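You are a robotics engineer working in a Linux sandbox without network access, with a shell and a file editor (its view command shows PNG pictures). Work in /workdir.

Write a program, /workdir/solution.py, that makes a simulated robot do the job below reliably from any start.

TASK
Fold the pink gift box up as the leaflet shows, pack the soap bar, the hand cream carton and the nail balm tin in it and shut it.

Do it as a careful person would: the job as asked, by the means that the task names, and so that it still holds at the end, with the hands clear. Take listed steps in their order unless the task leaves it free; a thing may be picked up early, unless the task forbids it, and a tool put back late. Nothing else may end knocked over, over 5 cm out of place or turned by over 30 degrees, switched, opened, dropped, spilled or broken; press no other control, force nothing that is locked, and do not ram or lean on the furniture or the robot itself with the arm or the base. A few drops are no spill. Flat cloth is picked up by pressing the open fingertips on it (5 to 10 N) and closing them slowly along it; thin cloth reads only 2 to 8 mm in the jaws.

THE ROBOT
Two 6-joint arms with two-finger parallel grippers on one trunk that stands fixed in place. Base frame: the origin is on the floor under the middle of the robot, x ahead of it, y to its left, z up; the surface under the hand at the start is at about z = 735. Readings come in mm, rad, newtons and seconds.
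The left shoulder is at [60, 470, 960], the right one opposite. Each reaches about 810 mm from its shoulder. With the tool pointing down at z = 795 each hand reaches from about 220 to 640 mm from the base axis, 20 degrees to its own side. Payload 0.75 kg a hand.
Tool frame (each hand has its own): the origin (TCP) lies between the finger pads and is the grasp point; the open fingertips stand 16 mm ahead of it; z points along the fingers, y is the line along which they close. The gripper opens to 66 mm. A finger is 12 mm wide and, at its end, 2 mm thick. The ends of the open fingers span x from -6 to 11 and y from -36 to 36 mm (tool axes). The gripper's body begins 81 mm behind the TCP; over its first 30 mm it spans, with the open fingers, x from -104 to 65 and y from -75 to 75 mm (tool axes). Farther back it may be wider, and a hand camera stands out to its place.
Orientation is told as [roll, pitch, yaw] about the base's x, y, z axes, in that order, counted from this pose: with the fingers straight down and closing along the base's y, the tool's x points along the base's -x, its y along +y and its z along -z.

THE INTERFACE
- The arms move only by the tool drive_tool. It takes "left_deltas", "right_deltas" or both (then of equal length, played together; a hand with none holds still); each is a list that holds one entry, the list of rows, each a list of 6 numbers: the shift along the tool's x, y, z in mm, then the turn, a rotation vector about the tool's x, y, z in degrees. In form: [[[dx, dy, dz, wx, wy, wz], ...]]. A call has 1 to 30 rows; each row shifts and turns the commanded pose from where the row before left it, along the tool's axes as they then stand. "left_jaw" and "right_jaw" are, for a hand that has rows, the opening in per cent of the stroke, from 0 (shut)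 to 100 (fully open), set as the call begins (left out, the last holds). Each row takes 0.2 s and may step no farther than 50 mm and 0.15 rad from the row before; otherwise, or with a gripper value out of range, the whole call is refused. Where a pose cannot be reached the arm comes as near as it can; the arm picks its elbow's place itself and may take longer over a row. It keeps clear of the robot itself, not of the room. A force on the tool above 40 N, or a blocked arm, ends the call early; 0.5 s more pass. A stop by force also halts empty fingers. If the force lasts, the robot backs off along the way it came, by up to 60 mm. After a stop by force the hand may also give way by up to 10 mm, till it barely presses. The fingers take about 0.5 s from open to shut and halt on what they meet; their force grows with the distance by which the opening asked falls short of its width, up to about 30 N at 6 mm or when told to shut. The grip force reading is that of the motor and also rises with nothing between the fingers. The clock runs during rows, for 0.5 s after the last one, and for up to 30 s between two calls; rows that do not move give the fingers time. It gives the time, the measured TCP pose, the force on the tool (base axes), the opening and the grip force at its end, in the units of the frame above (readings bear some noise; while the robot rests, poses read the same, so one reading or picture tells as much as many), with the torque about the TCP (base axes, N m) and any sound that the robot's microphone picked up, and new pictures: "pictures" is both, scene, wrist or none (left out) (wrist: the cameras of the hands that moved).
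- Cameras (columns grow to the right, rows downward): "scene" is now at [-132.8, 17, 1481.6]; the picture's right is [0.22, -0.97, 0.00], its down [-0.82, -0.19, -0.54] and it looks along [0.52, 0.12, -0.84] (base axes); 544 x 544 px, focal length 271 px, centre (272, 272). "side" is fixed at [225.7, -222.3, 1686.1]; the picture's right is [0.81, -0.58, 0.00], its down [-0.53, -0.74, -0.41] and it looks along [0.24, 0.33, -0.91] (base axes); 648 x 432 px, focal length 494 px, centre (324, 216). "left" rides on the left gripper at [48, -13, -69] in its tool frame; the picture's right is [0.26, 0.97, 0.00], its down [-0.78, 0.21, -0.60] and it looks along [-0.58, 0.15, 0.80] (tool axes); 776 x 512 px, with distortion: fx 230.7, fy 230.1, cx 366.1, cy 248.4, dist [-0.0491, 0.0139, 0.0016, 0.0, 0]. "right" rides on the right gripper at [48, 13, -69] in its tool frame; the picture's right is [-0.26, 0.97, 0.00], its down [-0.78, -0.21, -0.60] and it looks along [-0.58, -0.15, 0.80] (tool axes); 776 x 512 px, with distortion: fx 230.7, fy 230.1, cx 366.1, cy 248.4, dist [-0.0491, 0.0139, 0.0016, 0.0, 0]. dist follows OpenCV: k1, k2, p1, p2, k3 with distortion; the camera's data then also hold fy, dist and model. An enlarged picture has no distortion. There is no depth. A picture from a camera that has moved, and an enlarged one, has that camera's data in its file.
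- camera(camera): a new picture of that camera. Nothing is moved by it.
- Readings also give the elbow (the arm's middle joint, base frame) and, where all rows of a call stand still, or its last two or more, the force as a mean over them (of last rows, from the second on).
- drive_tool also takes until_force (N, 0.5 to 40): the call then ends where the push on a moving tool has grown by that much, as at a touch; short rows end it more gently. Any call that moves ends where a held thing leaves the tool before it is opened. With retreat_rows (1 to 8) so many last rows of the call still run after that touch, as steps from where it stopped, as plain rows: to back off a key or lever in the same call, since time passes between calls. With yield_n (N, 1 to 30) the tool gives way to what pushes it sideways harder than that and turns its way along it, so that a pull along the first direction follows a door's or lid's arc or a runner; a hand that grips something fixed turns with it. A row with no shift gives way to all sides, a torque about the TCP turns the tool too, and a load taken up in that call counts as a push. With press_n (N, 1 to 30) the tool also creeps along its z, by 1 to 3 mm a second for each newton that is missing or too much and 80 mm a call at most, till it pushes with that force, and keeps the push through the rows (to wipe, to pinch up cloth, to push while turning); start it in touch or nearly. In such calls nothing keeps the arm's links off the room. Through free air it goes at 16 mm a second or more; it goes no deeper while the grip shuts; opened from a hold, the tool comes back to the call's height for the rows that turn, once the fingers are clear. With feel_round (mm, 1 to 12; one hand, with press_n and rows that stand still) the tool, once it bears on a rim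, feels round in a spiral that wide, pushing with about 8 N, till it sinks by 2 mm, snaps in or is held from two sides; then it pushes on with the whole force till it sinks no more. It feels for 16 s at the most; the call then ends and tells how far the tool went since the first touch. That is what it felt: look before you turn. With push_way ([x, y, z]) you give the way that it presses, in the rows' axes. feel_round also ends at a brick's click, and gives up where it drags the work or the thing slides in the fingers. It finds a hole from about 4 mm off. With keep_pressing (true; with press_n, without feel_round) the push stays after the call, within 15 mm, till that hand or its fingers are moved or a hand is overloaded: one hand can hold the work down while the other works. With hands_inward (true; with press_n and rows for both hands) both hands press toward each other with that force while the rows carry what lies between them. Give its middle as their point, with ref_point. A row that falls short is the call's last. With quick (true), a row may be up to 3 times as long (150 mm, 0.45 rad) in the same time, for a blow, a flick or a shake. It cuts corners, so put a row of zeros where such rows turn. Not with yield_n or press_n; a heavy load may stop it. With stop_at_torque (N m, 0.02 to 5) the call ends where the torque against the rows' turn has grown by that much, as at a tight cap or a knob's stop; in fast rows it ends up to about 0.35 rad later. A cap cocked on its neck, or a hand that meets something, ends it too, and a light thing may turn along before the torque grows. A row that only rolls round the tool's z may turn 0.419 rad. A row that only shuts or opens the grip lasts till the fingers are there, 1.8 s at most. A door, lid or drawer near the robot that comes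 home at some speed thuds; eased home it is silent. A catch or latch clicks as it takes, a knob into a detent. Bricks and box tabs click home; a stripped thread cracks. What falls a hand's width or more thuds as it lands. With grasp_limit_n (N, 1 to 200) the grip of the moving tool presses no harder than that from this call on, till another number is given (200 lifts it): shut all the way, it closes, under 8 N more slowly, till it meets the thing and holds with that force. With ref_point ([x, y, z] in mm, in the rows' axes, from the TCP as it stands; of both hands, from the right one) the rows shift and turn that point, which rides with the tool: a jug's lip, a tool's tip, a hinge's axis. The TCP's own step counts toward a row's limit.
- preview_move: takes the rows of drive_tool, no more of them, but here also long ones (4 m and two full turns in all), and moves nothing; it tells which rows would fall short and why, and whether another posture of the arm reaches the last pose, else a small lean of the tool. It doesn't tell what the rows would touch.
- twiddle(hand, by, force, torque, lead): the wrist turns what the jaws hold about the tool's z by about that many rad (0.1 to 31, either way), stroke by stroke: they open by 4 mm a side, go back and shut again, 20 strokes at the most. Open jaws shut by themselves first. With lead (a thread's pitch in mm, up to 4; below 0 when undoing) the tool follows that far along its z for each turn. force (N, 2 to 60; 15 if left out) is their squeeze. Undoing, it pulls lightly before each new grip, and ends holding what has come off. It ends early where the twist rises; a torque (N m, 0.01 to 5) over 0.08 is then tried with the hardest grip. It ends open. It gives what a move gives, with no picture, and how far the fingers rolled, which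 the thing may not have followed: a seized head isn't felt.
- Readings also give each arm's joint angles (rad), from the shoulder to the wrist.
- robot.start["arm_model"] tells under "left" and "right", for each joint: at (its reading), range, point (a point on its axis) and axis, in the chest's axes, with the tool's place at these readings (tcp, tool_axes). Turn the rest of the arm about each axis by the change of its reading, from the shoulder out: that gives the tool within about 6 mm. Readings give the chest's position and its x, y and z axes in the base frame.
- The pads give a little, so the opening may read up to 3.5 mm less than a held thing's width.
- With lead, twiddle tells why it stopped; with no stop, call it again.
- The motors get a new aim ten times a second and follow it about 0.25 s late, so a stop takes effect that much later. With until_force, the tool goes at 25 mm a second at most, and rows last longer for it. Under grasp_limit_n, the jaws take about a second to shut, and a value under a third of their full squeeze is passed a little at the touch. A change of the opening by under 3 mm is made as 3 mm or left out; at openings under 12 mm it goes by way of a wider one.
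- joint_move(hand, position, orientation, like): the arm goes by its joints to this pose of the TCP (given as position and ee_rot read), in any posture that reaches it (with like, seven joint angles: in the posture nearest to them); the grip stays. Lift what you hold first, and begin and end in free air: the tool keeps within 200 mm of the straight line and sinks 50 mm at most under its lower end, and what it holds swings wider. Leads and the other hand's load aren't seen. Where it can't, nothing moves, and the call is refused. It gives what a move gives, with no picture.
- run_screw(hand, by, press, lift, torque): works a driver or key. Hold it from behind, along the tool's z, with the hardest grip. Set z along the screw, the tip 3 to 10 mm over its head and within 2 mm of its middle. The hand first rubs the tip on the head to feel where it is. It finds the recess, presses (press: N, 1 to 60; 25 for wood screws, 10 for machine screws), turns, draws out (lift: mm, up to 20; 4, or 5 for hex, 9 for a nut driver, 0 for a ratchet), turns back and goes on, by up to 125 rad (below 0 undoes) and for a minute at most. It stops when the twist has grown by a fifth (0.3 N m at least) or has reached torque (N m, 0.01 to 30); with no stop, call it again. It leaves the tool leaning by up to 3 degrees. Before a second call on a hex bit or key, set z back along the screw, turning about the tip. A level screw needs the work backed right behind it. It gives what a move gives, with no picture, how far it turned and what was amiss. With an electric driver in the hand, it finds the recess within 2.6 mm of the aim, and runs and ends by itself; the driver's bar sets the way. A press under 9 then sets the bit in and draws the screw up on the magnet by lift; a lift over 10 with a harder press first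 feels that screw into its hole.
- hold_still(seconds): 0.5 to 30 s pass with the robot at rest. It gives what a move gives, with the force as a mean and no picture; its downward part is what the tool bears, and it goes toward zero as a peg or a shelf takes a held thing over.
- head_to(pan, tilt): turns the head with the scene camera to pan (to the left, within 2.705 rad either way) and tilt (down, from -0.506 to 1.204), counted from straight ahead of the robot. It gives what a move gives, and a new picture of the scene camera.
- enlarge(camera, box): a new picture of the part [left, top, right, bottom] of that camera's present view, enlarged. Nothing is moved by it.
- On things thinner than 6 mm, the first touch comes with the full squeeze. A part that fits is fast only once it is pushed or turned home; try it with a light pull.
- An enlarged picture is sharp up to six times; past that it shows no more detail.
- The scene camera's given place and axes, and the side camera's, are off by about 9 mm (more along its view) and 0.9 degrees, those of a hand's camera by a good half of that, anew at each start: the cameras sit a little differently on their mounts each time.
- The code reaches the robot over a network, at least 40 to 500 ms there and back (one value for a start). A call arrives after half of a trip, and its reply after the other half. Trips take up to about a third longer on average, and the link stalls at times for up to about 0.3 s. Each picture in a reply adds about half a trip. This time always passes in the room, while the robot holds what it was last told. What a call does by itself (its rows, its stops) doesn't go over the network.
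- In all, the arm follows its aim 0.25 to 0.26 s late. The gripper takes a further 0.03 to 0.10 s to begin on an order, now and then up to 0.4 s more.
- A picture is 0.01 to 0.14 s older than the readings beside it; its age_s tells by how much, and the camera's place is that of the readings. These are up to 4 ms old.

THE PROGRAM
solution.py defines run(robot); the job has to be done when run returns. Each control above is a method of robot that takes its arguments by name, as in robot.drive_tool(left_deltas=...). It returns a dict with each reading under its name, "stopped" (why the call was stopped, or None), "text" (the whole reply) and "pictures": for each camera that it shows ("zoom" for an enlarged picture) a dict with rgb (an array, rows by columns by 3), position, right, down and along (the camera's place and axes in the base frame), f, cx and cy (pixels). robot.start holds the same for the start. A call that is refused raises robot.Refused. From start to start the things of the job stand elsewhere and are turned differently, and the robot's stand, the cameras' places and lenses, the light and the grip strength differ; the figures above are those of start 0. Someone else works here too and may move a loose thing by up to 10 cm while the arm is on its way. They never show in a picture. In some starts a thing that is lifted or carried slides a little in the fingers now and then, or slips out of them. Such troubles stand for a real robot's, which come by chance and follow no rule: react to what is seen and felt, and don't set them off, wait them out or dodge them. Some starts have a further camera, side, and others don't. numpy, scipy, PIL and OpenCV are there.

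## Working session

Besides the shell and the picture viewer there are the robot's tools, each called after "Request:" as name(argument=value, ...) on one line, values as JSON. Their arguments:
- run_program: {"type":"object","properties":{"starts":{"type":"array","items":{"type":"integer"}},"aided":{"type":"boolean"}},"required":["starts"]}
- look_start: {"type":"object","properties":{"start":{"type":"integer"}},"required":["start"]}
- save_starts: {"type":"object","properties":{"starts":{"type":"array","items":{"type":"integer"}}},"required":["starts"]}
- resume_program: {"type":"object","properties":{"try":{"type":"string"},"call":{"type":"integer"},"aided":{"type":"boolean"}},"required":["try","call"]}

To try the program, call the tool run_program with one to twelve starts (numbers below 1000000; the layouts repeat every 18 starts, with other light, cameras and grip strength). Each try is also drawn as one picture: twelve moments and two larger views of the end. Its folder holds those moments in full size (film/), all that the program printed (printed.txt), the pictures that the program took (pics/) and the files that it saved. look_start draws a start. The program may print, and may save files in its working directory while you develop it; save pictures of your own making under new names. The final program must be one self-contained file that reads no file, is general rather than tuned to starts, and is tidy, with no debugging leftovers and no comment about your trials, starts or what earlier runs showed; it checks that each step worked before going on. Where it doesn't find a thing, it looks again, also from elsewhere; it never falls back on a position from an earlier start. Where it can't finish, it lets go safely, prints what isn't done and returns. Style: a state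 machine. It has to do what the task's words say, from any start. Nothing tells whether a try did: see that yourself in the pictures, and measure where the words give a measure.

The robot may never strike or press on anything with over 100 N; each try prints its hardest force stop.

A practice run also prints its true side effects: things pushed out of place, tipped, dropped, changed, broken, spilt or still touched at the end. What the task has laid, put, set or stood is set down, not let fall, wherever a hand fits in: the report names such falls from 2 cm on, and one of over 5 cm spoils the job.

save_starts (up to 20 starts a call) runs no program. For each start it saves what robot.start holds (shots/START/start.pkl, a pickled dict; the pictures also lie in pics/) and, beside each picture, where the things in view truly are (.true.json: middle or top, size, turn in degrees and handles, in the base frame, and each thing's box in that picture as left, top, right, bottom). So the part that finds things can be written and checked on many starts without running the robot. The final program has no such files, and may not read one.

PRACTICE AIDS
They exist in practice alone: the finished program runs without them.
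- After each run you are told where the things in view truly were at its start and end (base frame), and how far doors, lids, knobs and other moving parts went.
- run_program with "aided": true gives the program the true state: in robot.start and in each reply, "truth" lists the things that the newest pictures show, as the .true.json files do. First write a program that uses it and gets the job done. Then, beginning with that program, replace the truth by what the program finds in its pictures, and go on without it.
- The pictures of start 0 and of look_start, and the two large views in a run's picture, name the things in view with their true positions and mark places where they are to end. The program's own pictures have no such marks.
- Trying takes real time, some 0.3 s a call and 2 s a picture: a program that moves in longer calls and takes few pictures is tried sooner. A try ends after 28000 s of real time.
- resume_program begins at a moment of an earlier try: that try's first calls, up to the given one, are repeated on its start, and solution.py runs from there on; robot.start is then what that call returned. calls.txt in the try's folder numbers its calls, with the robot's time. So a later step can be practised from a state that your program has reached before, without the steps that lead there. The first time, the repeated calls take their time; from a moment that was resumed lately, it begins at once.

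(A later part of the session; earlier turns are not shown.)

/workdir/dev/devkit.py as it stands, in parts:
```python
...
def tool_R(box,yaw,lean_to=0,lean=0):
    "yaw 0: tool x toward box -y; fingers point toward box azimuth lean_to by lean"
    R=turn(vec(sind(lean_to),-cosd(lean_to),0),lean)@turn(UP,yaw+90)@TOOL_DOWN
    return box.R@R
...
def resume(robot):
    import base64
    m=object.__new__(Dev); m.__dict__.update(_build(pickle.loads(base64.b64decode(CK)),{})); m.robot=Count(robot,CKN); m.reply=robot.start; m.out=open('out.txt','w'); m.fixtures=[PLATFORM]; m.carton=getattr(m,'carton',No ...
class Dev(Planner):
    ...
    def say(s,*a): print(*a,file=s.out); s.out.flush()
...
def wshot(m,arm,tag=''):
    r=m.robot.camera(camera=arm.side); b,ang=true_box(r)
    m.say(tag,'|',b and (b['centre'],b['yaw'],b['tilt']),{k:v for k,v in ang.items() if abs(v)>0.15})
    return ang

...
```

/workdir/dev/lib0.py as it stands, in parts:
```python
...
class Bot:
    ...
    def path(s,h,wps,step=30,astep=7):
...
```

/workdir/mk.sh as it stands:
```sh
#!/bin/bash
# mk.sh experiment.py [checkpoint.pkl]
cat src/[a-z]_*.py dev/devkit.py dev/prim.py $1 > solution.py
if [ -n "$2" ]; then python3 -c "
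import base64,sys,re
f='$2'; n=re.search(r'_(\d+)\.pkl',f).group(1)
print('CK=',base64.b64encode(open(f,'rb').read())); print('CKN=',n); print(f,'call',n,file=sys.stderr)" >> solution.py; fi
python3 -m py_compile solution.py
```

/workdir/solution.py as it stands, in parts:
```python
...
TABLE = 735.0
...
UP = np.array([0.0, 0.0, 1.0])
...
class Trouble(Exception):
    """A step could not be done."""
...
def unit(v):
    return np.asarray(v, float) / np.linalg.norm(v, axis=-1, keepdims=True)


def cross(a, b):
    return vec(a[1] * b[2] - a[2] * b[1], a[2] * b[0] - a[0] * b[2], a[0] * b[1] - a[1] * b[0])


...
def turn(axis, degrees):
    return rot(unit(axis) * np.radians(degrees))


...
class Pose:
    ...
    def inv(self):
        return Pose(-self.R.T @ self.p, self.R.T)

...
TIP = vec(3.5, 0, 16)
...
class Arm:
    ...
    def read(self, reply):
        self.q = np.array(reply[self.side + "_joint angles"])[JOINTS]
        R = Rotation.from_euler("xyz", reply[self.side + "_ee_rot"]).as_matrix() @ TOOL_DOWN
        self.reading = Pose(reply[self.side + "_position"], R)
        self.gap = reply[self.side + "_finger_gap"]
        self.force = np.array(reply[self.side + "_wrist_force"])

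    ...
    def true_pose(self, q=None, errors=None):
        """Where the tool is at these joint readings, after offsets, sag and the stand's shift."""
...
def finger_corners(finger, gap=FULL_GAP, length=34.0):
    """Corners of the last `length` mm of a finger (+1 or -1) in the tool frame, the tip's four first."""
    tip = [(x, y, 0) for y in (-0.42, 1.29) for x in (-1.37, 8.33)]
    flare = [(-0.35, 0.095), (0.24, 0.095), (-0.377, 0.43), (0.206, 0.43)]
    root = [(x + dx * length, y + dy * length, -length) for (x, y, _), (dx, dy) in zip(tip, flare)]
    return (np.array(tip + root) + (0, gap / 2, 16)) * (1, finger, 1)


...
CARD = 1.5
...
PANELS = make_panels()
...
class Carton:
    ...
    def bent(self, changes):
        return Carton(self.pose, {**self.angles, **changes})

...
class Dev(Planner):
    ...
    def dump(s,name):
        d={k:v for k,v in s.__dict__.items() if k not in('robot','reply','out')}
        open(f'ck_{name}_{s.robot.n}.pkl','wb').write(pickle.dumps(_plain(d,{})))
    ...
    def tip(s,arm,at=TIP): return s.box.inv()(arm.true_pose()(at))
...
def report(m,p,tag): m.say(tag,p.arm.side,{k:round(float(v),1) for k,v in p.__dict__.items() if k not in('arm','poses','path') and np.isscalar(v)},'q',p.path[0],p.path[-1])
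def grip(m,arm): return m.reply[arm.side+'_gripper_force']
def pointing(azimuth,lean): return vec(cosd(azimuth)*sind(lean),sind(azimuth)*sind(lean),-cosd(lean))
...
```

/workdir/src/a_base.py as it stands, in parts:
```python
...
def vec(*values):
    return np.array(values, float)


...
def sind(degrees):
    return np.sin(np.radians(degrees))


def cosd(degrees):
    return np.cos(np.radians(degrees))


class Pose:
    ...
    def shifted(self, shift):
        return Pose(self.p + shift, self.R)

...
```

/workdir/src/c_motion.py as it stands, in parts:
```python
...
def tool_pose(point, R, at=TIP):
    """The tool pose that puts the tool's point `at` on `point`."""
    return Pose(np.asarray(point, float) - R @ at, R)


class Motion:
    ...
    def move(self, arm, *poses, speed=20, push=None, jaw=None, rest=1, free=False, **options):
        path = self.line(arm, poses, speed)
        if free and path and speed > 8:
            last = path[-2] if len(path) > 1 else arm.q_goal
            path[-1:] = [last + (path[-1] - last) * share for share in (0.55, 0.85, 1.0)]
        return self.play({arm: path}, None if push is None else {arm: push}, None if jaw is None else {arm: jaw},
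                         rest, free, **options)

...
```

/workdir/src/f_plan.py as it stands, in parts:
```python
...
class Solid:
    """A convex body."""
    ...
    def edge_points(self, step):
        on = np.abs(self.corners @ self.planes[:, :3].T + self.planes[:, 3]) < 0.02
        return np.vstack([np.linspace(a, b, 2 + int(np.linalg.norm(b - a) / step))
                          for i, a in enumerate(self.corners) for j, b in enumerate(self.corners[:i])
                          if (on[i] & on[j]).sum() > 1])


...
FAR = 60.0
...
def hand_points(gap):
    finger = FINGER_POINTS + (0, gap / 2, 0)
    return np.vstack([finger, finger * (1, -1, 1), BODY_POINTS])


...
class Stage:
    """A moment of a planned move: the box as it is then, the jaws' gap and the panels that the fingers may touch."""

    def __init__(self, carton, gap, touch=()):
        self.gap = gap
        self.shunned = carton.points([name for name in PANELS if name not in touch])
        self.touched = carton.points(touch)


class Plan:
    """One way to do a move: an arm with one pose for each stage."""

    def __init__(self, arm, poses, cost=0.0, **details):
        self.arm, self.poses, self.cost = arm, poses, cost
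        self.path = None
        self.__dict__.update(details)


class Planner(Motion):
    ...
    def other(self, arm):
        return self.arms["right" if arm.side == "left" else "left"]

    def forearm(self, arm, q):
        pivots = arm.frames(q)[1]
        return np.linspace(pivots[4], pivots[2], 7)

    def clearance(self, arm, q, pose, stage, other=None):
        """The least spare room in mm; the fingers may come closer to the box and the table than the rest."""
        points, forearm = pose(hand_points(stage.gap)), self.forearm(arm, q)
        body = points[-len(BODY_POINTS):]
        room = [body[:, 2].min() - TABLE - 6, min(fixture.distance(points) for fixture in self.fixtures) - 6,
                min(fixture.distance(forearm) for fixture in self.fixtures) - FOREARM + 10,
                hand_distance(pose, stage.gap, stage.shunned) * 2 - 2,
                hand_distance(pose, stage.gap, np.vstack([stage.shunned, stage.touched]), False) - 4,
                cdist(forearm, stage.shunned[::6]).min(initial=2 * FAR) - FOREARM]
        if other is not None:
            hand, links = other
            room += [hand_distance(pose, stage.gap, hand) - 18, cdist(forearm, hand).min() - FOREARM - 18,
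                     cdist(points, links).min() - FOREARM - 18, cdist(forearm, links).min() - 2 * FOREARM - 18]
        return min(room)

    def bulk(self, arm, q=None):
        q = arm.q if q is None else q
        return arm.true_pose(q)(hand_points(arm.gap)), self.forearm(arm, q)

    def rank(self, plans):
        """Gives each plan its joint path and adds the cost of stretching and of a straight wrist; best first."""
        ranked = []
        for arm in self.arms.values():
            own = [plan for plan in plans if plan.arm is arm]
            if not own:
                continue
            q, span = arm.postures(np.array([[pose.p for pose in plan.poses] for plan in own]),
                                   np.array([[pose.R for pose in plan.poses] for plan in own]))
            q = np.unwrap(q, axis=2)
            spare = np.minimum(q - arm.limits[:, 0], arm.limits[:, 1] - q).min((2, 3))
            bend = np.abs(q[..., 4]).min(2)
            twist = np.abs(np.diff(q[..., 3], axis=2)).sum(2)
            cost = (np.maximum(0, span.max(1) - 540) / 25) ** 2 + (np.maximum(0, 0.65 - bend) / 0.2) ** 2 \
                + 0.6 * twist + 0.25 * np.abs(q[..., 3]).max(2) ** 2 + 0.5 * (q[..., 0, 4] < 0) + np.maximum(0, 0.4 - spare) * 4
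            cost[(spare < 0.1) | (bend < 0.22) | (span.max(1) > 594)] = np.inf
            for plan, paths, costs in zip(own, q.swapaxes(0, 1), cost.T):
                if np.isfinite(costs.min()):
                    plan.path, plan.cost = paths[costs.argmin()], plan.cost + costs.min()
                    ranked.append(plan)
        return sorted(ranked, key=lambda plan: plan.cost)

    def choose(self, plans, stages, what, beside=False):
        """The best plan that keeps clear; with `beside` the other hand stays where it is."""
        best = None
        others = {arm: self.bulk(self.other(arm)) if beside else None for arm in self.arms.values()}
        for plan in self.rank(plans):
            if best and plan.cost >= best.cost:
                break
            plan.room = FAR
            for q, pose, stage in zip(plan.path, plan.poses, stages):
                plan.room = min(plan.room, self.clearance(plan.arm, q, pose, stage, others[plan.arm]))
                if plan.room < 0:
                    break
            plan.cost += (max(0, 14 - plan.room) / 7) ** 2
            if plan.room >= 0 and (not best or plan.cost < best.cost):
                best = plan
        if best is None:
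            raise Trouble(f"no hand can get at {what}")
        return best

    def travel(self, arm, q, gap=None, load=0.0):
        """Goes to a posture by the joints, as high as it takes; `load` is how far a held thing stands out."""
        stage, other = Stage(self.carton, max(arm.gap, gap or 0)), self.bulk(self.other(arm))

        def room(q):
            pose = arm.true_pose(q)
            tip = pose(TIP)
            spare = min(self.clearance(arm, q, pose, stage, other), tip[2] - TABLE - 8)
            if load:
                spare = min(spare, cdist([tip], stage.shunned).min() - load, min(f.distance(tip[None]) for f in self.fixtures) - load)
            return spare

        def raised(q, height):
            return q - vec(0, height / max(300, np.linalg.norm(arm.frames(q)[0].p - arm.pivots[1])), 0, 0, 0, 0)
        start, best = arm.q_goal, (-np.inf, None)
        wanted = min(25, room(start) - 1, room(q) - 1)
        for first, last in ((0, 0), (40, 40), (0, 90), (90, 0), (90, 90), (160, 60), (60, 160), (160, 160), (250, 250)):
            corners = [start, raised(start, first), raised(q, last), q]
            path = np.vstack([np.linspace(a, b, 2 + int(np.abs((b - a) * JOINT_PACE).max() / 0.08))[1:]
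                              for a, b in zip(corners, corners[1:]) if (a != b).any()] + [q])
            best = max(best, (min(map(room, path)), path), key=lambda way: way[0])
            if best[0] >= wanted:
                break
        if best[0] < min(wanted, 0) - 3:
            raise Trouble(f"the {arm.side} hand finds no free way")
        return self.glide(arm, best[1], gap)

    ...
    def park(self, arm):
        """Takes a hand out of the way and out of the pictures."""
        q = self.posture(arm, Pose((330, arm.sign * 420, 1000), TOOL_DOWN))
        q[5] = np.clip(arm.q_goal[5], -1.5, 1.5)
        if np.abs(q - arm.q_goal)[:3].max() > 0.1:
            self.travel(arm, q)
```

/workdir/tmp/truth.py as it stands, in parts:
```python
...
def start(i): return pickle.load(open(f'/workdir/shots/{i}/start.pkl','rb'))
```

```bash
cd /workdir && cat $(ls -d runs/* | tail -1)/out.txt
```

```text
left left {'cost': 0.4, 'y': 0.0, 'pitch': 0.0, 'flip': 1.0, 'room': 28.0} q [0.9 0.5 1.9 0.1 0.8 1.2] [ 1.   0.9  1.2 -0.1  1.5  1.4]
press [-76.9  -0.2   3. ] [-0.5 -0.  16.1] 66.0 0.1
closed [-82.3  -0.2   2.7] [-6.1 -2.6 16.3] 58.0 1.8
8 [-80.1   0.5   2.6] [-6.  -1.6 13.8] 56.8 0.1
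30 [-79.9   0.5   2.9] [-5.3 -2.1 15.6] 55.2 2.9
rolled | ([344.0, 33.0, 736.0], -71.0, 0) {'left': 35.7}
started | moved [1.2 0.4] -0.4 tilt 0 {'left': 12.6}
pin right {'cost': -1.7, 'x': 60.0, 'y': -20.0, 'lean': 35.0, 'az': 180.0, 'yaw': 225.0, 'room': 20.6} q [ 0.8  0.7  1.6  0.8  0.7 -1. ] [ 0.8  0.8  1.6  0.9  0.6 -1. ]
pinned [-2.5 -4.7 14.2]
pinned | moved [-0.2  0.3] -0.0 tilt 0 {'left': 12.6}
[-132.7    0.7    3. ] [-5.7 -1.5  1.8]
in | ([345.0, 32.0, 736.0], -71.0, 0) {'left': 11.5}
[-115.5    1.3   30.4] [-1.6 -0.6 -2.4]
50 | ([345.0, 32.0, 736.0], -71.0, 0) {'left': 48.8}
70 | ([345.0, 32.0, 736.0], -71.0, 0) {'left': 65.4}
[-3.1 -1.  -0.4]
top 70 0 | ([345.0, 32.0, 736.0], -71.0, 0) {'left': 66.5}
rest | ([345.0, 32.0, 736.0], -71.0, 0) {'left': 37.0}
[-3.7 -0.4  1.9]
top 90 0 | ([345.0, 32.0, 736.0], -71.0, 0) {'left': 86.9}
rest | ([345.0, 32.0, 736.0], -71.0, 0) {'left': 44.0}
[-3.1 -0.7  1.8]
top 90 8 | ([345.0, 33.0, 736.0], -71.0, 0) {'left': 87.0}
rest | ([345.0, 33.0, 736.0], -71.0, 0) {'left': 49.1}
[-4.4 -1.2  1. ]
top 110 0 | ([345.0, 33.0, 736.0], -71.0, 0) {'left': 109.1}
rest | ([345.0, 33.0, 736.0], -71.0, 0) {'left': 57.3}
[-2.8 -0.5  1.8]
top 130 0 | ([345.0, 33.0, 736.0], -71.0, 0) {'left': 130.0}
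rest | ([345.0, 33.0, 736.0], -71.0, 0) {'left': 68.7}
[-8.  -1.9  8.4]
top 150 0 | ([345.0, 33.0, 736.0], -71.0, 0) {'left': 148.1, 'left back ear': -21.7, 'left front ear': -21.7}
rest | ([345.0, 33.0, 736.0], -71.0, 0) {'left': 80.1, 'left back ear': -9.1, 'left front ear': -9.1}
```

```bash
cd /workdir && cat > dev/e15.py <<'EOF'
def run(robot):
    m=resume(robot); L,R=m.L,m.R
    box=m.carton.pose
    gap=30; lean=20; Q=tool_R(box,0,0,lean)
    face=vec(3.5,gap/2-0.4,16)
    def T(th,r=40):
        return tool_pose(box((-86-r*cosd(th)-0.75*sind(th),0,0.75+r*sind(th)-0.75*cosd(th))),Q,face)
    for top,low,hold in((110,45,0),(110,45,0),(110,45,0),(110,55,10),(110,55,20),(110,55,30),(110,55,60),(135,65,0),(135,65,15),(135,65,30)):
        m.move(L,*[T(a) for a in range(low+20,top+1,10)],T(top),speed=10); 
        for k in range(0,hold,30): m.robot.hold_still(seconds=min(30,hold))
        m.say(box.R.T@L.force); wshot(m,L,f'top {top} {hold}')
        m.move(L,*[T(a,34) for a in range(top,low,-10)],T(low,34).shifted(box.R@vec(-8,0,0)),speed=10); wshot(m,L,'rest')
    for k in range(3): m.robot.hold_still(seconds=30); wshot(m,L,'later')
EOF
./mk.sh dev/e15.py runs/016_start5/ck_w70*.pkl
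```

```text
runs/016_start5/ck_w70_49.pkl call 49
```

Request:
resume_program(try="016_start5", call=49, aided=true)

```text
start 5: the program ran to its end; ended at 432 s after 53 calls; force stops 0; side effects: gift box is still touched; picture: runs/017_start5/film.png
truly, at the start (base frame, mm): pink gift box middle [344.0, 34.0, 736.0], turned -71.0 degrees; soap bar middle [568.0, -235.0, 749.0], turned 152.0 degrees; pink gift box inside top [345.0, 34.0, 737.0], turned -71.0 degrees; hand cream carton middle [470.0, -223.0, 749.0], turned -126.0 degrees; nail balm tin middle [517.0, -309.0, 748.0], turned 146.0 degrees; gift goods tray middle [513.0, -252.0, 739.0], turned 146.0 degrees; pink gift box back wall middle [425.0, 62.0, 736.0], turned to -0.0 degrees (shut 90.0, open 0.0); pink gift box front wall middle [263.0, 6.0, 736.0], turned to -0.0 degrees (shut 90.0, open 0.0); pink gift box left side middle [307.0, 140.0, 736.0], turned to -0.0 degrees (shut 90.0, open 0.0); pink gift box wall top middle [236.0, -4.0, 736.0], turned to -0.0 degrees (shut 90.0, open 0.0); pink gift box left back ear middle [387.0, 167.0, 736.0], turned to 0.0 degrees (shut 90.0, open 0.0); pink gift box right side middle [380.0, -72.0, 736.0], turned to -0.0 degrees (shut 90.0, open 0.0); pink gift box left front ear middle [225.0, 111.0, 736.0], turned to -0.0 degrees (shut 90.0, open 0.0); pink gift box right back ear middle [460.0, -44.0, 736.0], turned to 0.0 degrees (shut 90.0, open 0.0); pink gift box inner wall middle [209.0, -13.0, 736.0], turned to -0.0 degrees (shut 90.0, open 0.0); pink gift box right front ear middle [298.0, -100.0, 736.0], turned to -0.0 degrees (shut 90.0, open 0.0)
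truly, at the end (base frame, mm): pink gift box middle [346.0, 33.0, 736.0], turned -71.0 degrees; soap bar middle [568.0, -235.0, 749.0], turned 152.0 degrees; pink gift box inside top [347.0, 33.0, 737.0], turned -71.0 degrees; hand cream carton middle [470.0, -223.0, 749.0], turned -126.0 degrees; nail balm tin middle [517.0, -309.0, 748.0], turned 146.0 degrees; pink gift box left side middle [317.0, 118.0, 762.0], turned to 80.5 degrees (shut 90.0, open 0.0); pink gift box right side middle [381.0, -74.0, 736.0], turned to 0.0 degrees (shut 90.0, open 0.0); pink gift box right front ear middle [299.0, -101.0, 736.0], turned to 0.0 degrees (shut 90.0, open 0.0); pink gift box left back ear middle [397.0, 145.0, 761.0], turned to -0.3 degrees (shut 90.0, open 0.0); pink gift box left front ear middle [235.0, 91.0, 761.0], turned to -0.4 degrees (shut 90.0, open 0.0); pink gift box front wall middle [264.0, 5.0, 736.0], turned to 0.0 degrees (shut 90.0, open 0.0); pink gift box right back ear middle [462.0, -46.0, 736.0], turned to 0.0 degrees (shut 90.0, open 0.0); pink gift box wall top middle [237.0, -4.0, 736.0], turned to -0.0 degrees (shut 90.0, open 0.0); pink gift box back wall middle [427.0, 60.0, 736.0], turned to 0.0 degrees (shut 90.0, open 0.0); pink gift box inner wall middle [211.0, -13.0, 736.0], turned to -0.0 degrees (shut 90.0, open 0.0); pink gift box left lid wing middle [475.0, 184.0, 736.0], turned to 0.0 degrees (shut 90.0, open 0.0)
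truly, parts that move: pink gift box back wall turns from 90 (shut) to 0 (open) degrees: -0 at the start, -0 to -0 on the way, 0 at the end; pink gift box front wall turns from 90 (shut) to 0 (open) degrees: -0 at the start, -0 to 0.1 on the way, 0 at the end; pink gift box left side turns from 90 (shut) to 0 (open) degrees: -0 at the start, -0 to 136.2 on the way, 80.5 at the end; pink gift box wall top turns from 90 (shut) to 0 (open) degrees: -0 at the start, -0 to -0 on the way, -0 at the end; pink gift box left back ear turns from 90 (shut) to 0 (open) degrees: 0 at the start, -0.4 to 0 on the way, -0.3 at the end; pink gift box right side turns from 90 (shut) to 0 (open) degrees: -0 at the start, -0 to -0 on the way, 0 at the end; pink gift box left front ear turns from 90 (shut) to 0 (open) degrees: -0 at the start, -0.4 to -0 on the way, -0.4 at the end; pink gift box right back ear turns from 90 (shut) to 0 (open) degrees: 0 at the start, 0 to 0 on the way, 0 at the end
```

```bash
cd /workdir && cat $(ls -d runs/* | tail -1)/out.txt
```

```text
[-3.6 -0.6  1.8]
top 110 0 | ([345.0, 32.0, 736.0], -71.0, 0) {'left': 108.6}
rest | ([345.0, 32.0, 736.0], -71.0, 0) {'left': 55.5}
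[-3.6 -1.   2.1]
top 110 0 | ([345.0, 32.0, 736.0], -71.0, 0) {'left': 109.0}
rest | ([345.0, 32.0, 736.0], -71.0, 0) {'left': 58.6}
[-3.6 -0.7  1.7]
top 110 0 | ([345.0, 32.0, 736.0], -71.0, 0) {'left': 108.8}
rest | ([345.0, 32.0, 736.0], -71.0, 0) {'left': 60.3}
[-2.4 -1.1  1.9]
top 110 10 | ([345.0, 33.0, 736.0], -71.0, 0) {'left': 109.5}
rest | ([345.0, 33.0, 736.0], -71.0, 0) {'left': 63.7}
[-3.3 -1.4  0.6]
top 110 20 | ([345.0, 33.0, 736.0], -71.0, 0) {'left': 108.8}
rest | ([345.0, 33.0, 736.0], -71.0, 0) {'left': 63.8}
[-3.3 -1.2  3. ]
top 110 30 | ([345.0, 33.0, 736.0], -71.0, 0) {'left': 109.3}
rest | ([345.0, 33.0, 736.0], -71.0, 0) {'left': 63.8}
[-3.5 -1.2  1.2]
top 110 60 | ([345.0, 33.0, 736.0], -71.0, 0) {'left': 109.9}
rest | ([345.0, 33.0, 736.0], -71.0, 0) {'left': 64.2}
[-3.2  0.1  2.3]
top 135 0 | ([345.0, 33.0, 736.0], -71.0, 0) {'left': 136.2}
rest | ([345.0, 33.0, 736.0], -71.0, 0) {'left': 73.3, 'left back ear': -0.4, 'left front ear': -0.4}
[-3.2 -0.8  2.2]
top 135 15 | ([345.0, 33.0, 736.0], -71.0, 0) {'left': 136.2, 'left back ear': -0.4, 'left front ear': -0.4}
rest | ([345.0, 33.0, 736.0], -71.0, 0) {'left': 80.5, 'left back ear': -0.4, 'left front ear': -0.4}
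[-3.4 -1.7  0.9]
top 135 30 | ([345.0, 33.0, 736.0], -71.0, 0) {'left': 135.5, 'left back ear': -0.4, 'left front ear': -0.4}
rest | ([345.0, 33.0, 736.0], -71.0, 0) {'left': 80.5, 'left back ear': -0.4, 'left front ear': -0.4}
later | ([345.0, 33.0, 736.0], -71.0, 0) {'left': 80.5, 'left back ear': -0.4, 'left front ear': -0.4}
later | ([345.0, 33.0, 736.0], -71.0, 0) {'left': 80.5, 'left back ear': -0.3, 'left front ear': -0.4}
later | ([346.0, 33.0, 736.0], -71.0, 0) {'left': 80.5, 'left back ear': -0.3, 'left front ear': -0.4}
```

```bash
cd /workdir && python3 - <<'EOF'
s=open('src/f_plan.py').read()
old=s[s.index('    def choose(self'):s.index('    def travel(')]
new='''    def clear_plans(self, plans, stages, other=None, count=1):
        """The best few plans that keep clear of everything, the other hand's bulk included."""
        found = []
        for plan in self.rank(plans):
            if len(found) >= count and plan.cost >= found[count - 1].cost:
                break
            plan.room = FAR
            for i in np.argsort(-np.abs(np.arange(len(stages)) - len(stages) / 2.1)):
                plan.room = min(plan.room, self.clearance(plan.arm, plan.path[i], plan.poses[i], plan.gaps[i], stages[i], other))
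                if plan.room < 0:
                    break
            else:
                plan.cost += (max(0, 14 - plan.room) / 7) ** 2
                found = sorted(found + [plan], key=lambda plan: plan.cost)
        return found[:count]

    def choose(self, plans, stages, what, other=None):
        found = self.clear_plans(plans, stages, other)
        if not found:
            raise Trouble(f"no hand can get at {what}")
        return found[0]

    def swept(self, plan):
        """The bulk of a hand and its forearm over a whole plan."""
        return (np.vstack([pose(hand_points(gap))[i % 2::2] for i, (pose, gap) in enumerate(zip(plan.poses, plan.gaps))]),
                np.vstack([self.forearm(plan.arm, q) for q in plan.path]))

'''
s=s.replace(old,new)
s=s.replace('''    """A moment of a planned move: the box as it is then, the jaws' gap and the panels that the fingers may touch."""

    def __init__(self, carton, gap, touch=()):
        self.gap = gap
''','''    """A moment of a planned move: the box as it is then and the panels that the fingers may touch."""

    def __init__(self, carton, touch=()):
''')
s=s.replace('''    """One way to do a move: an arm with one pose for each stage."""

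    def __init__(self, arm, poses, cost=0.0, **details):
        self.arm, self.poses, self.cost = arm, poses, cost
        self.path = None
''','''    """One way to do a move: an arm with one pose and one gap of the jaws for each stage."""

    def __init__(self, arm, poses, gaps, cost=0.0, **details):
        self.arm, self.poses, self.effort = arm, poses, cost
        self.gaps = np.broadcast_to(gaps, len(poses))
        self.path = self.cost = self.room = None
''')
s=s.replace("plan.path, plan.cost = paths[costs.argmin()], plan.cost + costs.min()","plan.path, plan.cost = paths[costs.argmin()], plan.effort + costs.min()")
s=s.replace("def clearance(self, arm, q, pose, stage, other=None):","def clearance(self, arm, q, pose, gap, stage, other=None):").replace("stage.gap","gap")
s=s.replace("stage, other = Stage(self.carton, max(arm.gap, gap or 0)), self.bulk(self.other(arm))","stage, other, widest = Stage(self.carton), self.bulk(self.other(arm)), max(arm.gap, gap or 0)")
s=s.replace("self.clearance(arm, q, pose, stage, other), tip","self.clearance(arm, q, pose, widest, stage, other), tip")
open('src/f_plan.py','w').write(s)
EOF
cat > dev/prim.py <<'EOF'

def axes_of(z,y):
    z=unit(z); y=unit(y-z*(y@z)); return np.c_[cross(y,z),y,z]
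def report(m,p,tag): m.say(tag,p.arm.side,{k:round(float(v),1) for k,v in p.__dict__.items() if k not in('arm','poses','path','effort') and np.isscalar(v)},'q',p.path[0],p.path[-1])
def grip(m,arm): return m.reply[arm.side+'_gripper_force']
def pointing(azimuth,lean): return vec(cosd(azimuth)*sind(lean),sind(azimuth)*sind(lean),-cosd(lean))
SKIN=Solid(finger_corners(1,0,60)).edge_points(1.5)
def skin(finger,gap): return (SKIN+(0,gap/2,0))*(1,finger,1)
def overlap(points,carton,name):
    "how far points stand through a panel from its outer side"
    local=carton.frame(name).inv()(points)
    edges=PANEL_EDGES[name]
    inside=(local[:,:2]@edges[:,:2].T+edges[:,2]<0).all(1)
    return local[inside,2].max(initial=-FAR)+CARD/2
PANEL_EDGES={n:ConvexHull(p[3]).equations for n,p in PANELS.items()}
def press_on(carton,name,spot,R,finger,gap):
    "the tool pose at which one finger, its tip over `spot`, just touches the panel's outer face"
    frame=carton.frame(name)
    pose=tool_pose(frame(vec(*spot,0)),R,TIP+(0,finger*(gap/2+.4),0))
    return pose.shifted(-frame.R[:,2]*overlap(pose(skin(finger,gap)),carton,name))
def start_wall(m,name):
    s=-1 if name=='left' else 1
    def pose(y,pitch,flip,roll,gap,a=5.5,z=CARD):
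        R=turn((0,-s,0),roll)@turn((1,0,0),pitch)@axes_of(-UP,vec(flip*s,0,0))
        down=R.T@-UP
        at=vec(3.5+4.85*np.sign(down[0])*(abs(pitch)>3),-flip*(gap/2-0.4),16)
        return m.carton.pose@tool_pose((s*(86-a),y,z),R,at)
    ROLL=30
    plans=[Plan(arm,[pose(y,pitch,flip,-2,66,9,25),pose(y,pitch,flip,-2,66,9),pose(y,pitch,flip,ROLL/2,56),pose(y,pitch,flip,ROLL,54)],(66,66,56,54),(pitch/20)**2+(y/40)**2,y=y,pitch=pitch,flip=flip)
        for arm in m.arms.values() for y in(-30,0,30) for pitch in range(-36,37,12) for flip in(1,-1)]
    touch=('floor',name,name+' front ear',name+' back ear')
    stages=[Stage(m.carton.bent({name:a}),touch) for a in(0,0,18,33)]
    p=m.choose(plans,stages,name); report(m,p,name); arm=p.arm
    P=lambda *a,**k:pose(p.y,p.pitch,p.flip,*a,**k)
    def log(t): m.say(t,m.carton.pose.inv()(arm.true_pose()(vec(3.5,-p.flip*arm.gap/2,16))),m.carton.pose.R.T@arm.force,arm.gap,grip(m,arm))
    let_go(m); m.park(m.other(arm))
    m.travel(arm,p.path[0],66)
    m.move(arm,P(-2,66,9,10),free=True)
    m.move(arm,P(-2,66,9,CARD+.5),speed=2)
    m.move(arm,push=np.linspace(arm.push,(0,0,-7),3),rest=1); log('press')
    m.move(arm,P(-2,58),jaw=57,rest=3); log('closed')
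    m.move(arm,P(8,57),speed=5)
    m.move(arm,P(ROLL,55),speed=5,jaw=53); log(ROLL)
    m.robot.hold_still(seconds=4)
    m.move(arm,P(ROLL,66),jaw=66,rest=1,push=(0,0,0))
    m.move(arm,P(ROLL,66,9,30))
    look(m,'started')
TIPS=np.vstack([finger_corners(1,0)[:4],finger_corners(-1,0)[:4]])
def pin_plans(m,arm,spots):
    plans=[]
    for lean in(0,15,27,38,48):
        for az in range(0,360,30) if lean else(0,):
          for yaw in range(0,360,45):
            R=axes_of(pointing(az,lean),vec(cosd(yaw),sind(yaw),0))
            at=TIPS[(TIPS@R.T)[:,2].argmin()]
            for x,y,c in spots:
                g=m.carton.pose@tool_pose((x,y,CARD),R,at)
                plans.append(Plan(arm,[g.shifted(UP*25),g],0,(lean/40)**2+c,x=x,y=y,lean=lean,az=az,yaw=yaw))
    return plans
def pin(m,p,force=8):
    arm=p.arm; report(m,p,'pin')
    m.travel(arm,p.path[0],0)
    g=p.poses[1]
    m.move(arm,g.shifted(UP*8),free=True); m.move(arm,g.shifted(UP*.5),speed=2)
    m.move(arm,push=np.linspace(arm.push,(0,0,-force),3),rest=1); m.say('pinned',arm.force)
    m.holder=arm; m.hold_at=(p.x,p.y)
def let_go(m):
    arm=getattr(m,'holder',None)
    if arm:
        m.move(arm,arm.true_pose().shifted(UP*3),push=(0,0,0),rest=0); m.move(arm,arm.true_pose().shifted(UP*25)); m.holder=None
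def team(m,build,spots,flat,what):
    "build(arms) -> plans, stages"
    import time; t0=time.process_time()
    plans,stages=build(list(m.arms.values()))
    holder=getattr(m,'holder',None)
    best={arm:m.clear_plans([p for p in plans if p.arm is arm],stages,count=12) for arm in m.arms.values()}
    cands=sorted([p for ps in best.values() for p in ps[::3]],key=lambda p:p.cost)
    if not cands: raise Trouble('no hand for '+what)
    low=cands[0].cost
    moving=Stage(m.carton,flat); moving.shunned=np.vstack([moving.shunned]+[np.vstack([s.touched,s.shunned])[i%2::2] for i,s in enumerate(stages)]); 
    moving.shunned=moving.shunned[moving.shunned[:,2]>TABLE+CARD]
    if holder and any(np.hypot(x-m.hold_at[0],y-m.hold_at[1])<1 for x,y,c in spots) and m.clearance(holder,holder.q,holder.true_pose(),holder.gap,moving)>0:
        keep=m.clear_plans([p for p in plans if p.arm is not holder],stages,m.bulk(holder))
        if keep and keep[0].cost<low+3: report(m,keep[0],what+' (kept)'); return keep[0]
    pairs=[]; pins={arm:pin_plans(m,arm,spots) for arm in m.arms.values()}
    for p in cands:
        if pairs and p.cost>min(c for c,_ in pairs): break
        h=m.clear_plans(pins[m.other(p.arm)],[moving,moving],m.swept(p))
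        if h: pairs.append((p.cost+h[0].cost*.5,copy.copy(h[0])))
    if not pairs: raise Trouble('no hold for '+what)
    h=min(pairs,key=lambda x:x[0])[1]; worker=m.other(h.arm)
    m.say('planning',round(time.process_time()-t0,1))
    let_go(m); m.park(worker); pin(m,h)
    look(m,'held')
    plans,stages=build([worker])
    p=m.choose(plans,stages,what,m.bulk(h.arm)); report(m,p,what); return p
import copy
FLOOR_SPOTS=[(x,y,0) for x in(-60,-20,20,60) for y in(-35,0,35)]
def push_wall(m,name,top=144,hold=10):
    s=-1 if name=='left' else 1; gap=30
    def build(arms):
        c=m.carton; a0=c.angles[name]; plans=[]
        angles=[a0,a0,a0,30,50,72,95,120,top]
        states=[c.bent({name:a}) for a in angles]
        for lean in(12,22,32,42):
          for skew in(-60,-40,-20,0,20,40,60):
            for twist in(-25,0,25):
              for flip in(1,-1):
                R=c.pose.R@axes_of(pointing(90+90*s+skew,lean),flip*s*vec(cosd(twist),sind(twist),0))
                inward=-s*c.pose.R[:,0]
                corners=finger_corners(flip,gap,20); tip,rise=corners[:4]@R.T,(corners[4:]-corners[:4])@R.T/20
                k=((tip+10*rise)@(inward+UP)).argmax()
                ramp=np.degrees(np.arctan2(-rise[k]@inward,rise[k,2]))
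                if ramp<5: continue
                depth=(52.5*sind(a0)-2-(tip[k,2]-tip[:,2].min()))/rise[k,2]
                at=R.T@(tip[k]+depth*rise[k])
                def edge(c,bias): return tool_pose(c.frame(name)(vec(s*(138.5-bias),0,-CARD/2)),R,at)
                out=edge(c,0).shifted(-7*inward)
                poses=[out.shifted(UP*25),out]+[edge(st,3) for st in states[2:5]]+[press_on(st,name,(s*127,0),R,flip,gap) for st in states[5:]]
                for y in(-35,0,35):
                    ps=[p.shifted(c.pose.R[:,1]*y) for p in poses]
                    plans+=[Plan(arm,ps,gap,(max(0,30-ramp)/15)**2+(skew/60)**2+(twist/30)**2+(y/50)**2,y=y,lean=lean,skew=skew,twist=twist,flip=flip,ramp=ramp) for arm in arms]
        return plans,[Stage(st,(name,name+' front ear',name+' back ear')) for st in states]
    p=team(m,build,FLOOR_SPOTS,('floor',),name); arm=p.arm
    m.travel(arm,p.path[0],gap)
    m.move(arm,p.poses[1].shifted(UP*6),free=True); m.move(arm,p.poses[1],speed=3); m.move(arm,p.poses[2],speed=3)
    m.move(arm,*p.poses[3:5],speed=4); m.move(arm,*p.poses[5:],speed=6)
    m.robot.hold_still(seconds=hold); m.say(m.carton.pose.R.T@arm.force); wshot(m,arm,'top')
    m.move(arm,*p.poses[-2:-5:-1],speed=10)
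    m.move(arm,p.poses[-4].shifted(UP*45))
    look(m,'wall')
def backing(pose,carton,name,finger):
    "the gap at which the other finger just touches the outer face of a panel; pose is that of shut fingers"
    along=abs(pose.R[:,1]@carton.frame(name).R[:,2])
    return overlap(pose(skin(-finger,0)),carton,name)/along
def wrap_ear(m,name,top=148,hold=10):
    wall=PANELS[name][0]; s=-1 if wall=='left' else 1; e=-1 if 'front' in name else 1
    def build(arms):
        c=m.carton; plans=[]; a0=c.angles[name]
        angles=[a0-14,a0-14,a0+20,50,80,105,128,top,top]
        states=[c.bent({name:a}) for a in angles]
        W=c.frame(wall).R; n,h=W[:,2],s*W[:,0]; along=c.pose.R[:,1]
        for pitch in(-40,-30,-15,0,15,30,40):
          for roll in(-20,-10,0,10,20):
            for flip in(1,-1):
                R=turn(along,roll)@turn(n,pitch)@axes_of(-h,flip*n)
                shut=[press_on(st,name,(s*115,e*(57.2+r)),R,flip,0) for st,r in zip(states,(36,36,36,36,36,38,44,46,46))]
                gaps=[backing(p,c,wall,flip) for p in shut[-3:]]
                if min(gaps)<0: continue
                wide=gaps[0]+4
                gaps=[0,0,wide/3,wide*2/3,wide,wide,wide,gaps[1],gaps[1]]
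                poses=[p.shifted(-flip*R[:,1]*g/2) for p,g in zip(shut,gaps)]
                poses[0]=poses[0].shifted(-R[:,2]*45); poses[-1]=poses[-1].shifted(-R[:,2]*45)
                plans+=[Plan(arm,poses,gaps,(pitch/30)**2+(roll/12)**2,pitch=pitch,roll=roll,flip=flip,gap=gaps[-1],wide=wide) for arm in arms]
        return plans,[Stage(st,(name,wall)) for st in states]
    p=team(m,build,FLOOR_SPOTS+[(x,-150,1) for x in(-60,0,60)],('floor','front','rim','inner'),name); arm=p.arm
    m.travel(arm,p.path[0],0)
    m.move(arm,p.poses[1],speed=10,free=True)
    for pose,g in zip(p.poses[2:5],p.gaps[2:5]): m.move(arm,pose,speed=7,jaw=g,rest=0)
    m.move(arm,*p.poses[5:7],speed=7,rest=0)
    m.move(arm,p.poses[7],speed=7,jaw=p.gaps[7])
    m.robot.hold_still(seconds=hold); wshot(m,arm,'top')
    m.move(arm,p.poses[6],speed=10,jaw=p.gaps[6],rest=0)
    m.move(arm,p.poses[6].shifted(-p.poses[6].R[:,2]*45),speed=12)
    look(m,name)
EOF
cat > dev/e16.py <<'EOF'
def run(robot):
    m=resume(robot)
    for w in('left','right'):
        start_wall(m,w); push_wall(m,w); m.dump(w)
    for e in('left front','left back','right back','right front'):
        wrap_ear(m,e+' ear'); m.dump(e.replace(' ',''))
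EOF
./mk.sh dev/e16.py runs/009_start5/ck_cal_23.pkl
cat > dev/fake.py <<'EOF'
# dry run of solution.py against a kinematic stand-in
import sys,pickle,numpy as np,os
sys.path.insert(0,'/workdir/tmp'); from truth import start
os.makedirs('/tmp/fake',exist_ok=True); src=open('/workdir/solution.py').read(); os.chdir('/tmp/fake')
G={'__name__':'sol'}; exec(compile(src,'/workdir/solution.py','exec'),G)
class Fake:
    class Refused(Exception): pass
    def __init__(s,i): s.start=start(i)
    def __getattr__(s,k): return lambda **kw:{}
def play(self,paths,pushes=None,jaws=None,rest=1,free=False,**o):
    for a,p in paths.items():
        if len(p): a.q=np.array(p[-1]); a.q_goal=a.q.copy()
    for a,g in (jaws or {}).items(): a.gap=g
    self.reply={'left_gripper_force':0,'right_gripper_force':0,'text':''}
    return True
G['Motion'].play=play; G['wshot']=lambda *a,**k:{}
def look(m,tag='',**k):
    A=m.carton.angles
    if tag=='started': A['left' if A['left']<1 else 'right']=15
    elif tag=='wall': A['left' if A['left']<50 else 'right']=86
    elif tag in A: A[tag]=88
    elif tag in G.get('FAKE',{}): A.update(G['FAKE'][tag])
G['look']=look
try: G['run'](Fake(int(sys.argv[1])))
finally: print(open('out.txt').read())
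EOF
time python3 dev/fake.py 5
```

```text
left left {'cost': 0.4, 'room': 28.0, 'y': 0.0, 'pitch': 0.0, 'flip': 1.0} q [0.9 0.5 1.9 0.1 0.8 1.2] [ 1.   0.9  1.2 -0.1  1.5  1.4]
press [-76.6  -0.    2. ] [1.  2.2 0.1] 66 0
closed [-80.6  -0.    1.5] [1.  2.2 0.1] 57 0
30 [-81.   -0.    1.8] [1.  2.2 0.1] 53 0
planning 1.0
pin right {'cost': 0.2, 'room': 19.9, 'x': 60.0, 'y': -35.0, 'lean': 15.0, 'az': 180.0, 'yaw': 315.0} q [ 1.   0.7  1.5  0.2  0.8 -1.8] [ 1.   0.7  1.5  0.2  0.7 -1.8]
pinned [ 3.   0.3 -0.1]
left left {'cost': 1.3, 'room': 21.7, 'y': 0.0, 'lean': 42.0, 'skew': -20.0, 'twist': 0.0, 'flip': 1.0, 'ramp': 42.9} q [ 0.6  0.4  2.3  1.6  0.6 -0.4] [ 0.7  0.6  2.   1.5  0.6 -0.2]
[1.  2.2 0.1]
right right {'cost': 1.4, 'room': 19.0, 'y': 0.0, 'pitch': 12.0, 'flip': 1.0} q [ 1.   0.7  1.6 -0.2  0.7 -2.3] [ 1.1  1.   1.1 -0.6  1.3 -2.1]
press [76.6  4.7  3. ] [ 0.7  2.9 -0.1] 66 0
closed [80.6  4.7  2.5] [ 0.7  2.9 -0.1] 57 0
30 [80.5  4.7  2.7] [ 0.7  2.9 -0.1] 53 0
planning 30.9
pin left {'cost': 1.0, 'room': 7.7, 'x': -60.0, 'y': 35.0, 'lean': 15.0, 'az': 270.0, 'yaw': 270.0} q [0.8 0.7 1.4 0.3 1.1 2.6] [0.8 0.8 1.4 0.3 1.1 2.6]
pinned [ 2.4 -0.2  0.1]
right right {'cost': 0.4, 'room': 14.4, 'y': 0.0, 'lean': 42.0, 'skew': 0.0, 'twist': 0.0, 'flip': -1.0, 'ramp': 47.4} q [ 0.6  0.7  1.7  1.   0.8 -0.4] [ 0.8  0.8  1.5  1.   0.7 -0.2]
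[ 0.7  2.9 -0.1]
planning 28.9
pin right {'cost': 5.2, 'room': 0.0, 'x': 60.0, 'y': -150.0, 'lean': 15.0, 'az': 240.0, 'yaw': 90.0} q [1.1 0.6 1.7 0.3 0.9 2.2] [1.1 0.7 1.7 0.3 0.8 2.2]
pinned [ 3.   0.3 -0.1]
left front ear left {'cost': 2.8, 'room': 5.4, 'pitch': -30.0, 'roll': 0.0, 'flip': 1.0, 'gap': 31.8, 'wide': 48.4} q [ 0.8  0.5  1.8  0.6  1.1 -2.3] [ 0.7  0.6  1.5  0.6  1.3 -2.3]
left back ear (kept) left {'cost': 0.0, 'room': 28.0, 'pitch': 0.0, 'roll': 0.0, 'flip': -1.0, 'gap': 29.1, 'wide': 43.8} q [0.7 0.5 1.7 0.1 0.9 1. ] [0.9 0.5 1.7 0.1 0.9 1.2]
runs/009_start5/ck_cal_23.pkl call 23
Traceback (most recent call last):
  File "/workdir/dev/fake.py", line 24, in <module>
    try: G['run'](Fake(int(sys.argv[1])))
         ~~~~~~~~^^^^^^^^^^^^^^^^^^^^^^^^
  File "/workdir/solution.py", line 1039, in run
    wrap_ear(m,e+' ear'); m.dump(e.replace(' ',''))
    ~~~~~~~~^^^^^^^^^^^^
  File "/workdir/solution.py", line 1024, in wrap_ear
    p=team(m,build,FLOOR_SPOTS+[(x,-150,1) for x in(-60,0,60)],('floor','front','rim','inner'),name); arm=p.arm
  File "/workdir/solution.py", line 958, in team
    if not pairs: raise Trouble('no hold for '+what)
                  ^^^^^^^^^^^^^^^^^^^^^^^^^^^^^^^^^^
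sol.Trouble: no hold for right back ear

real	2m0.162s
user	1m59.548s
sys	0m0.243s
```

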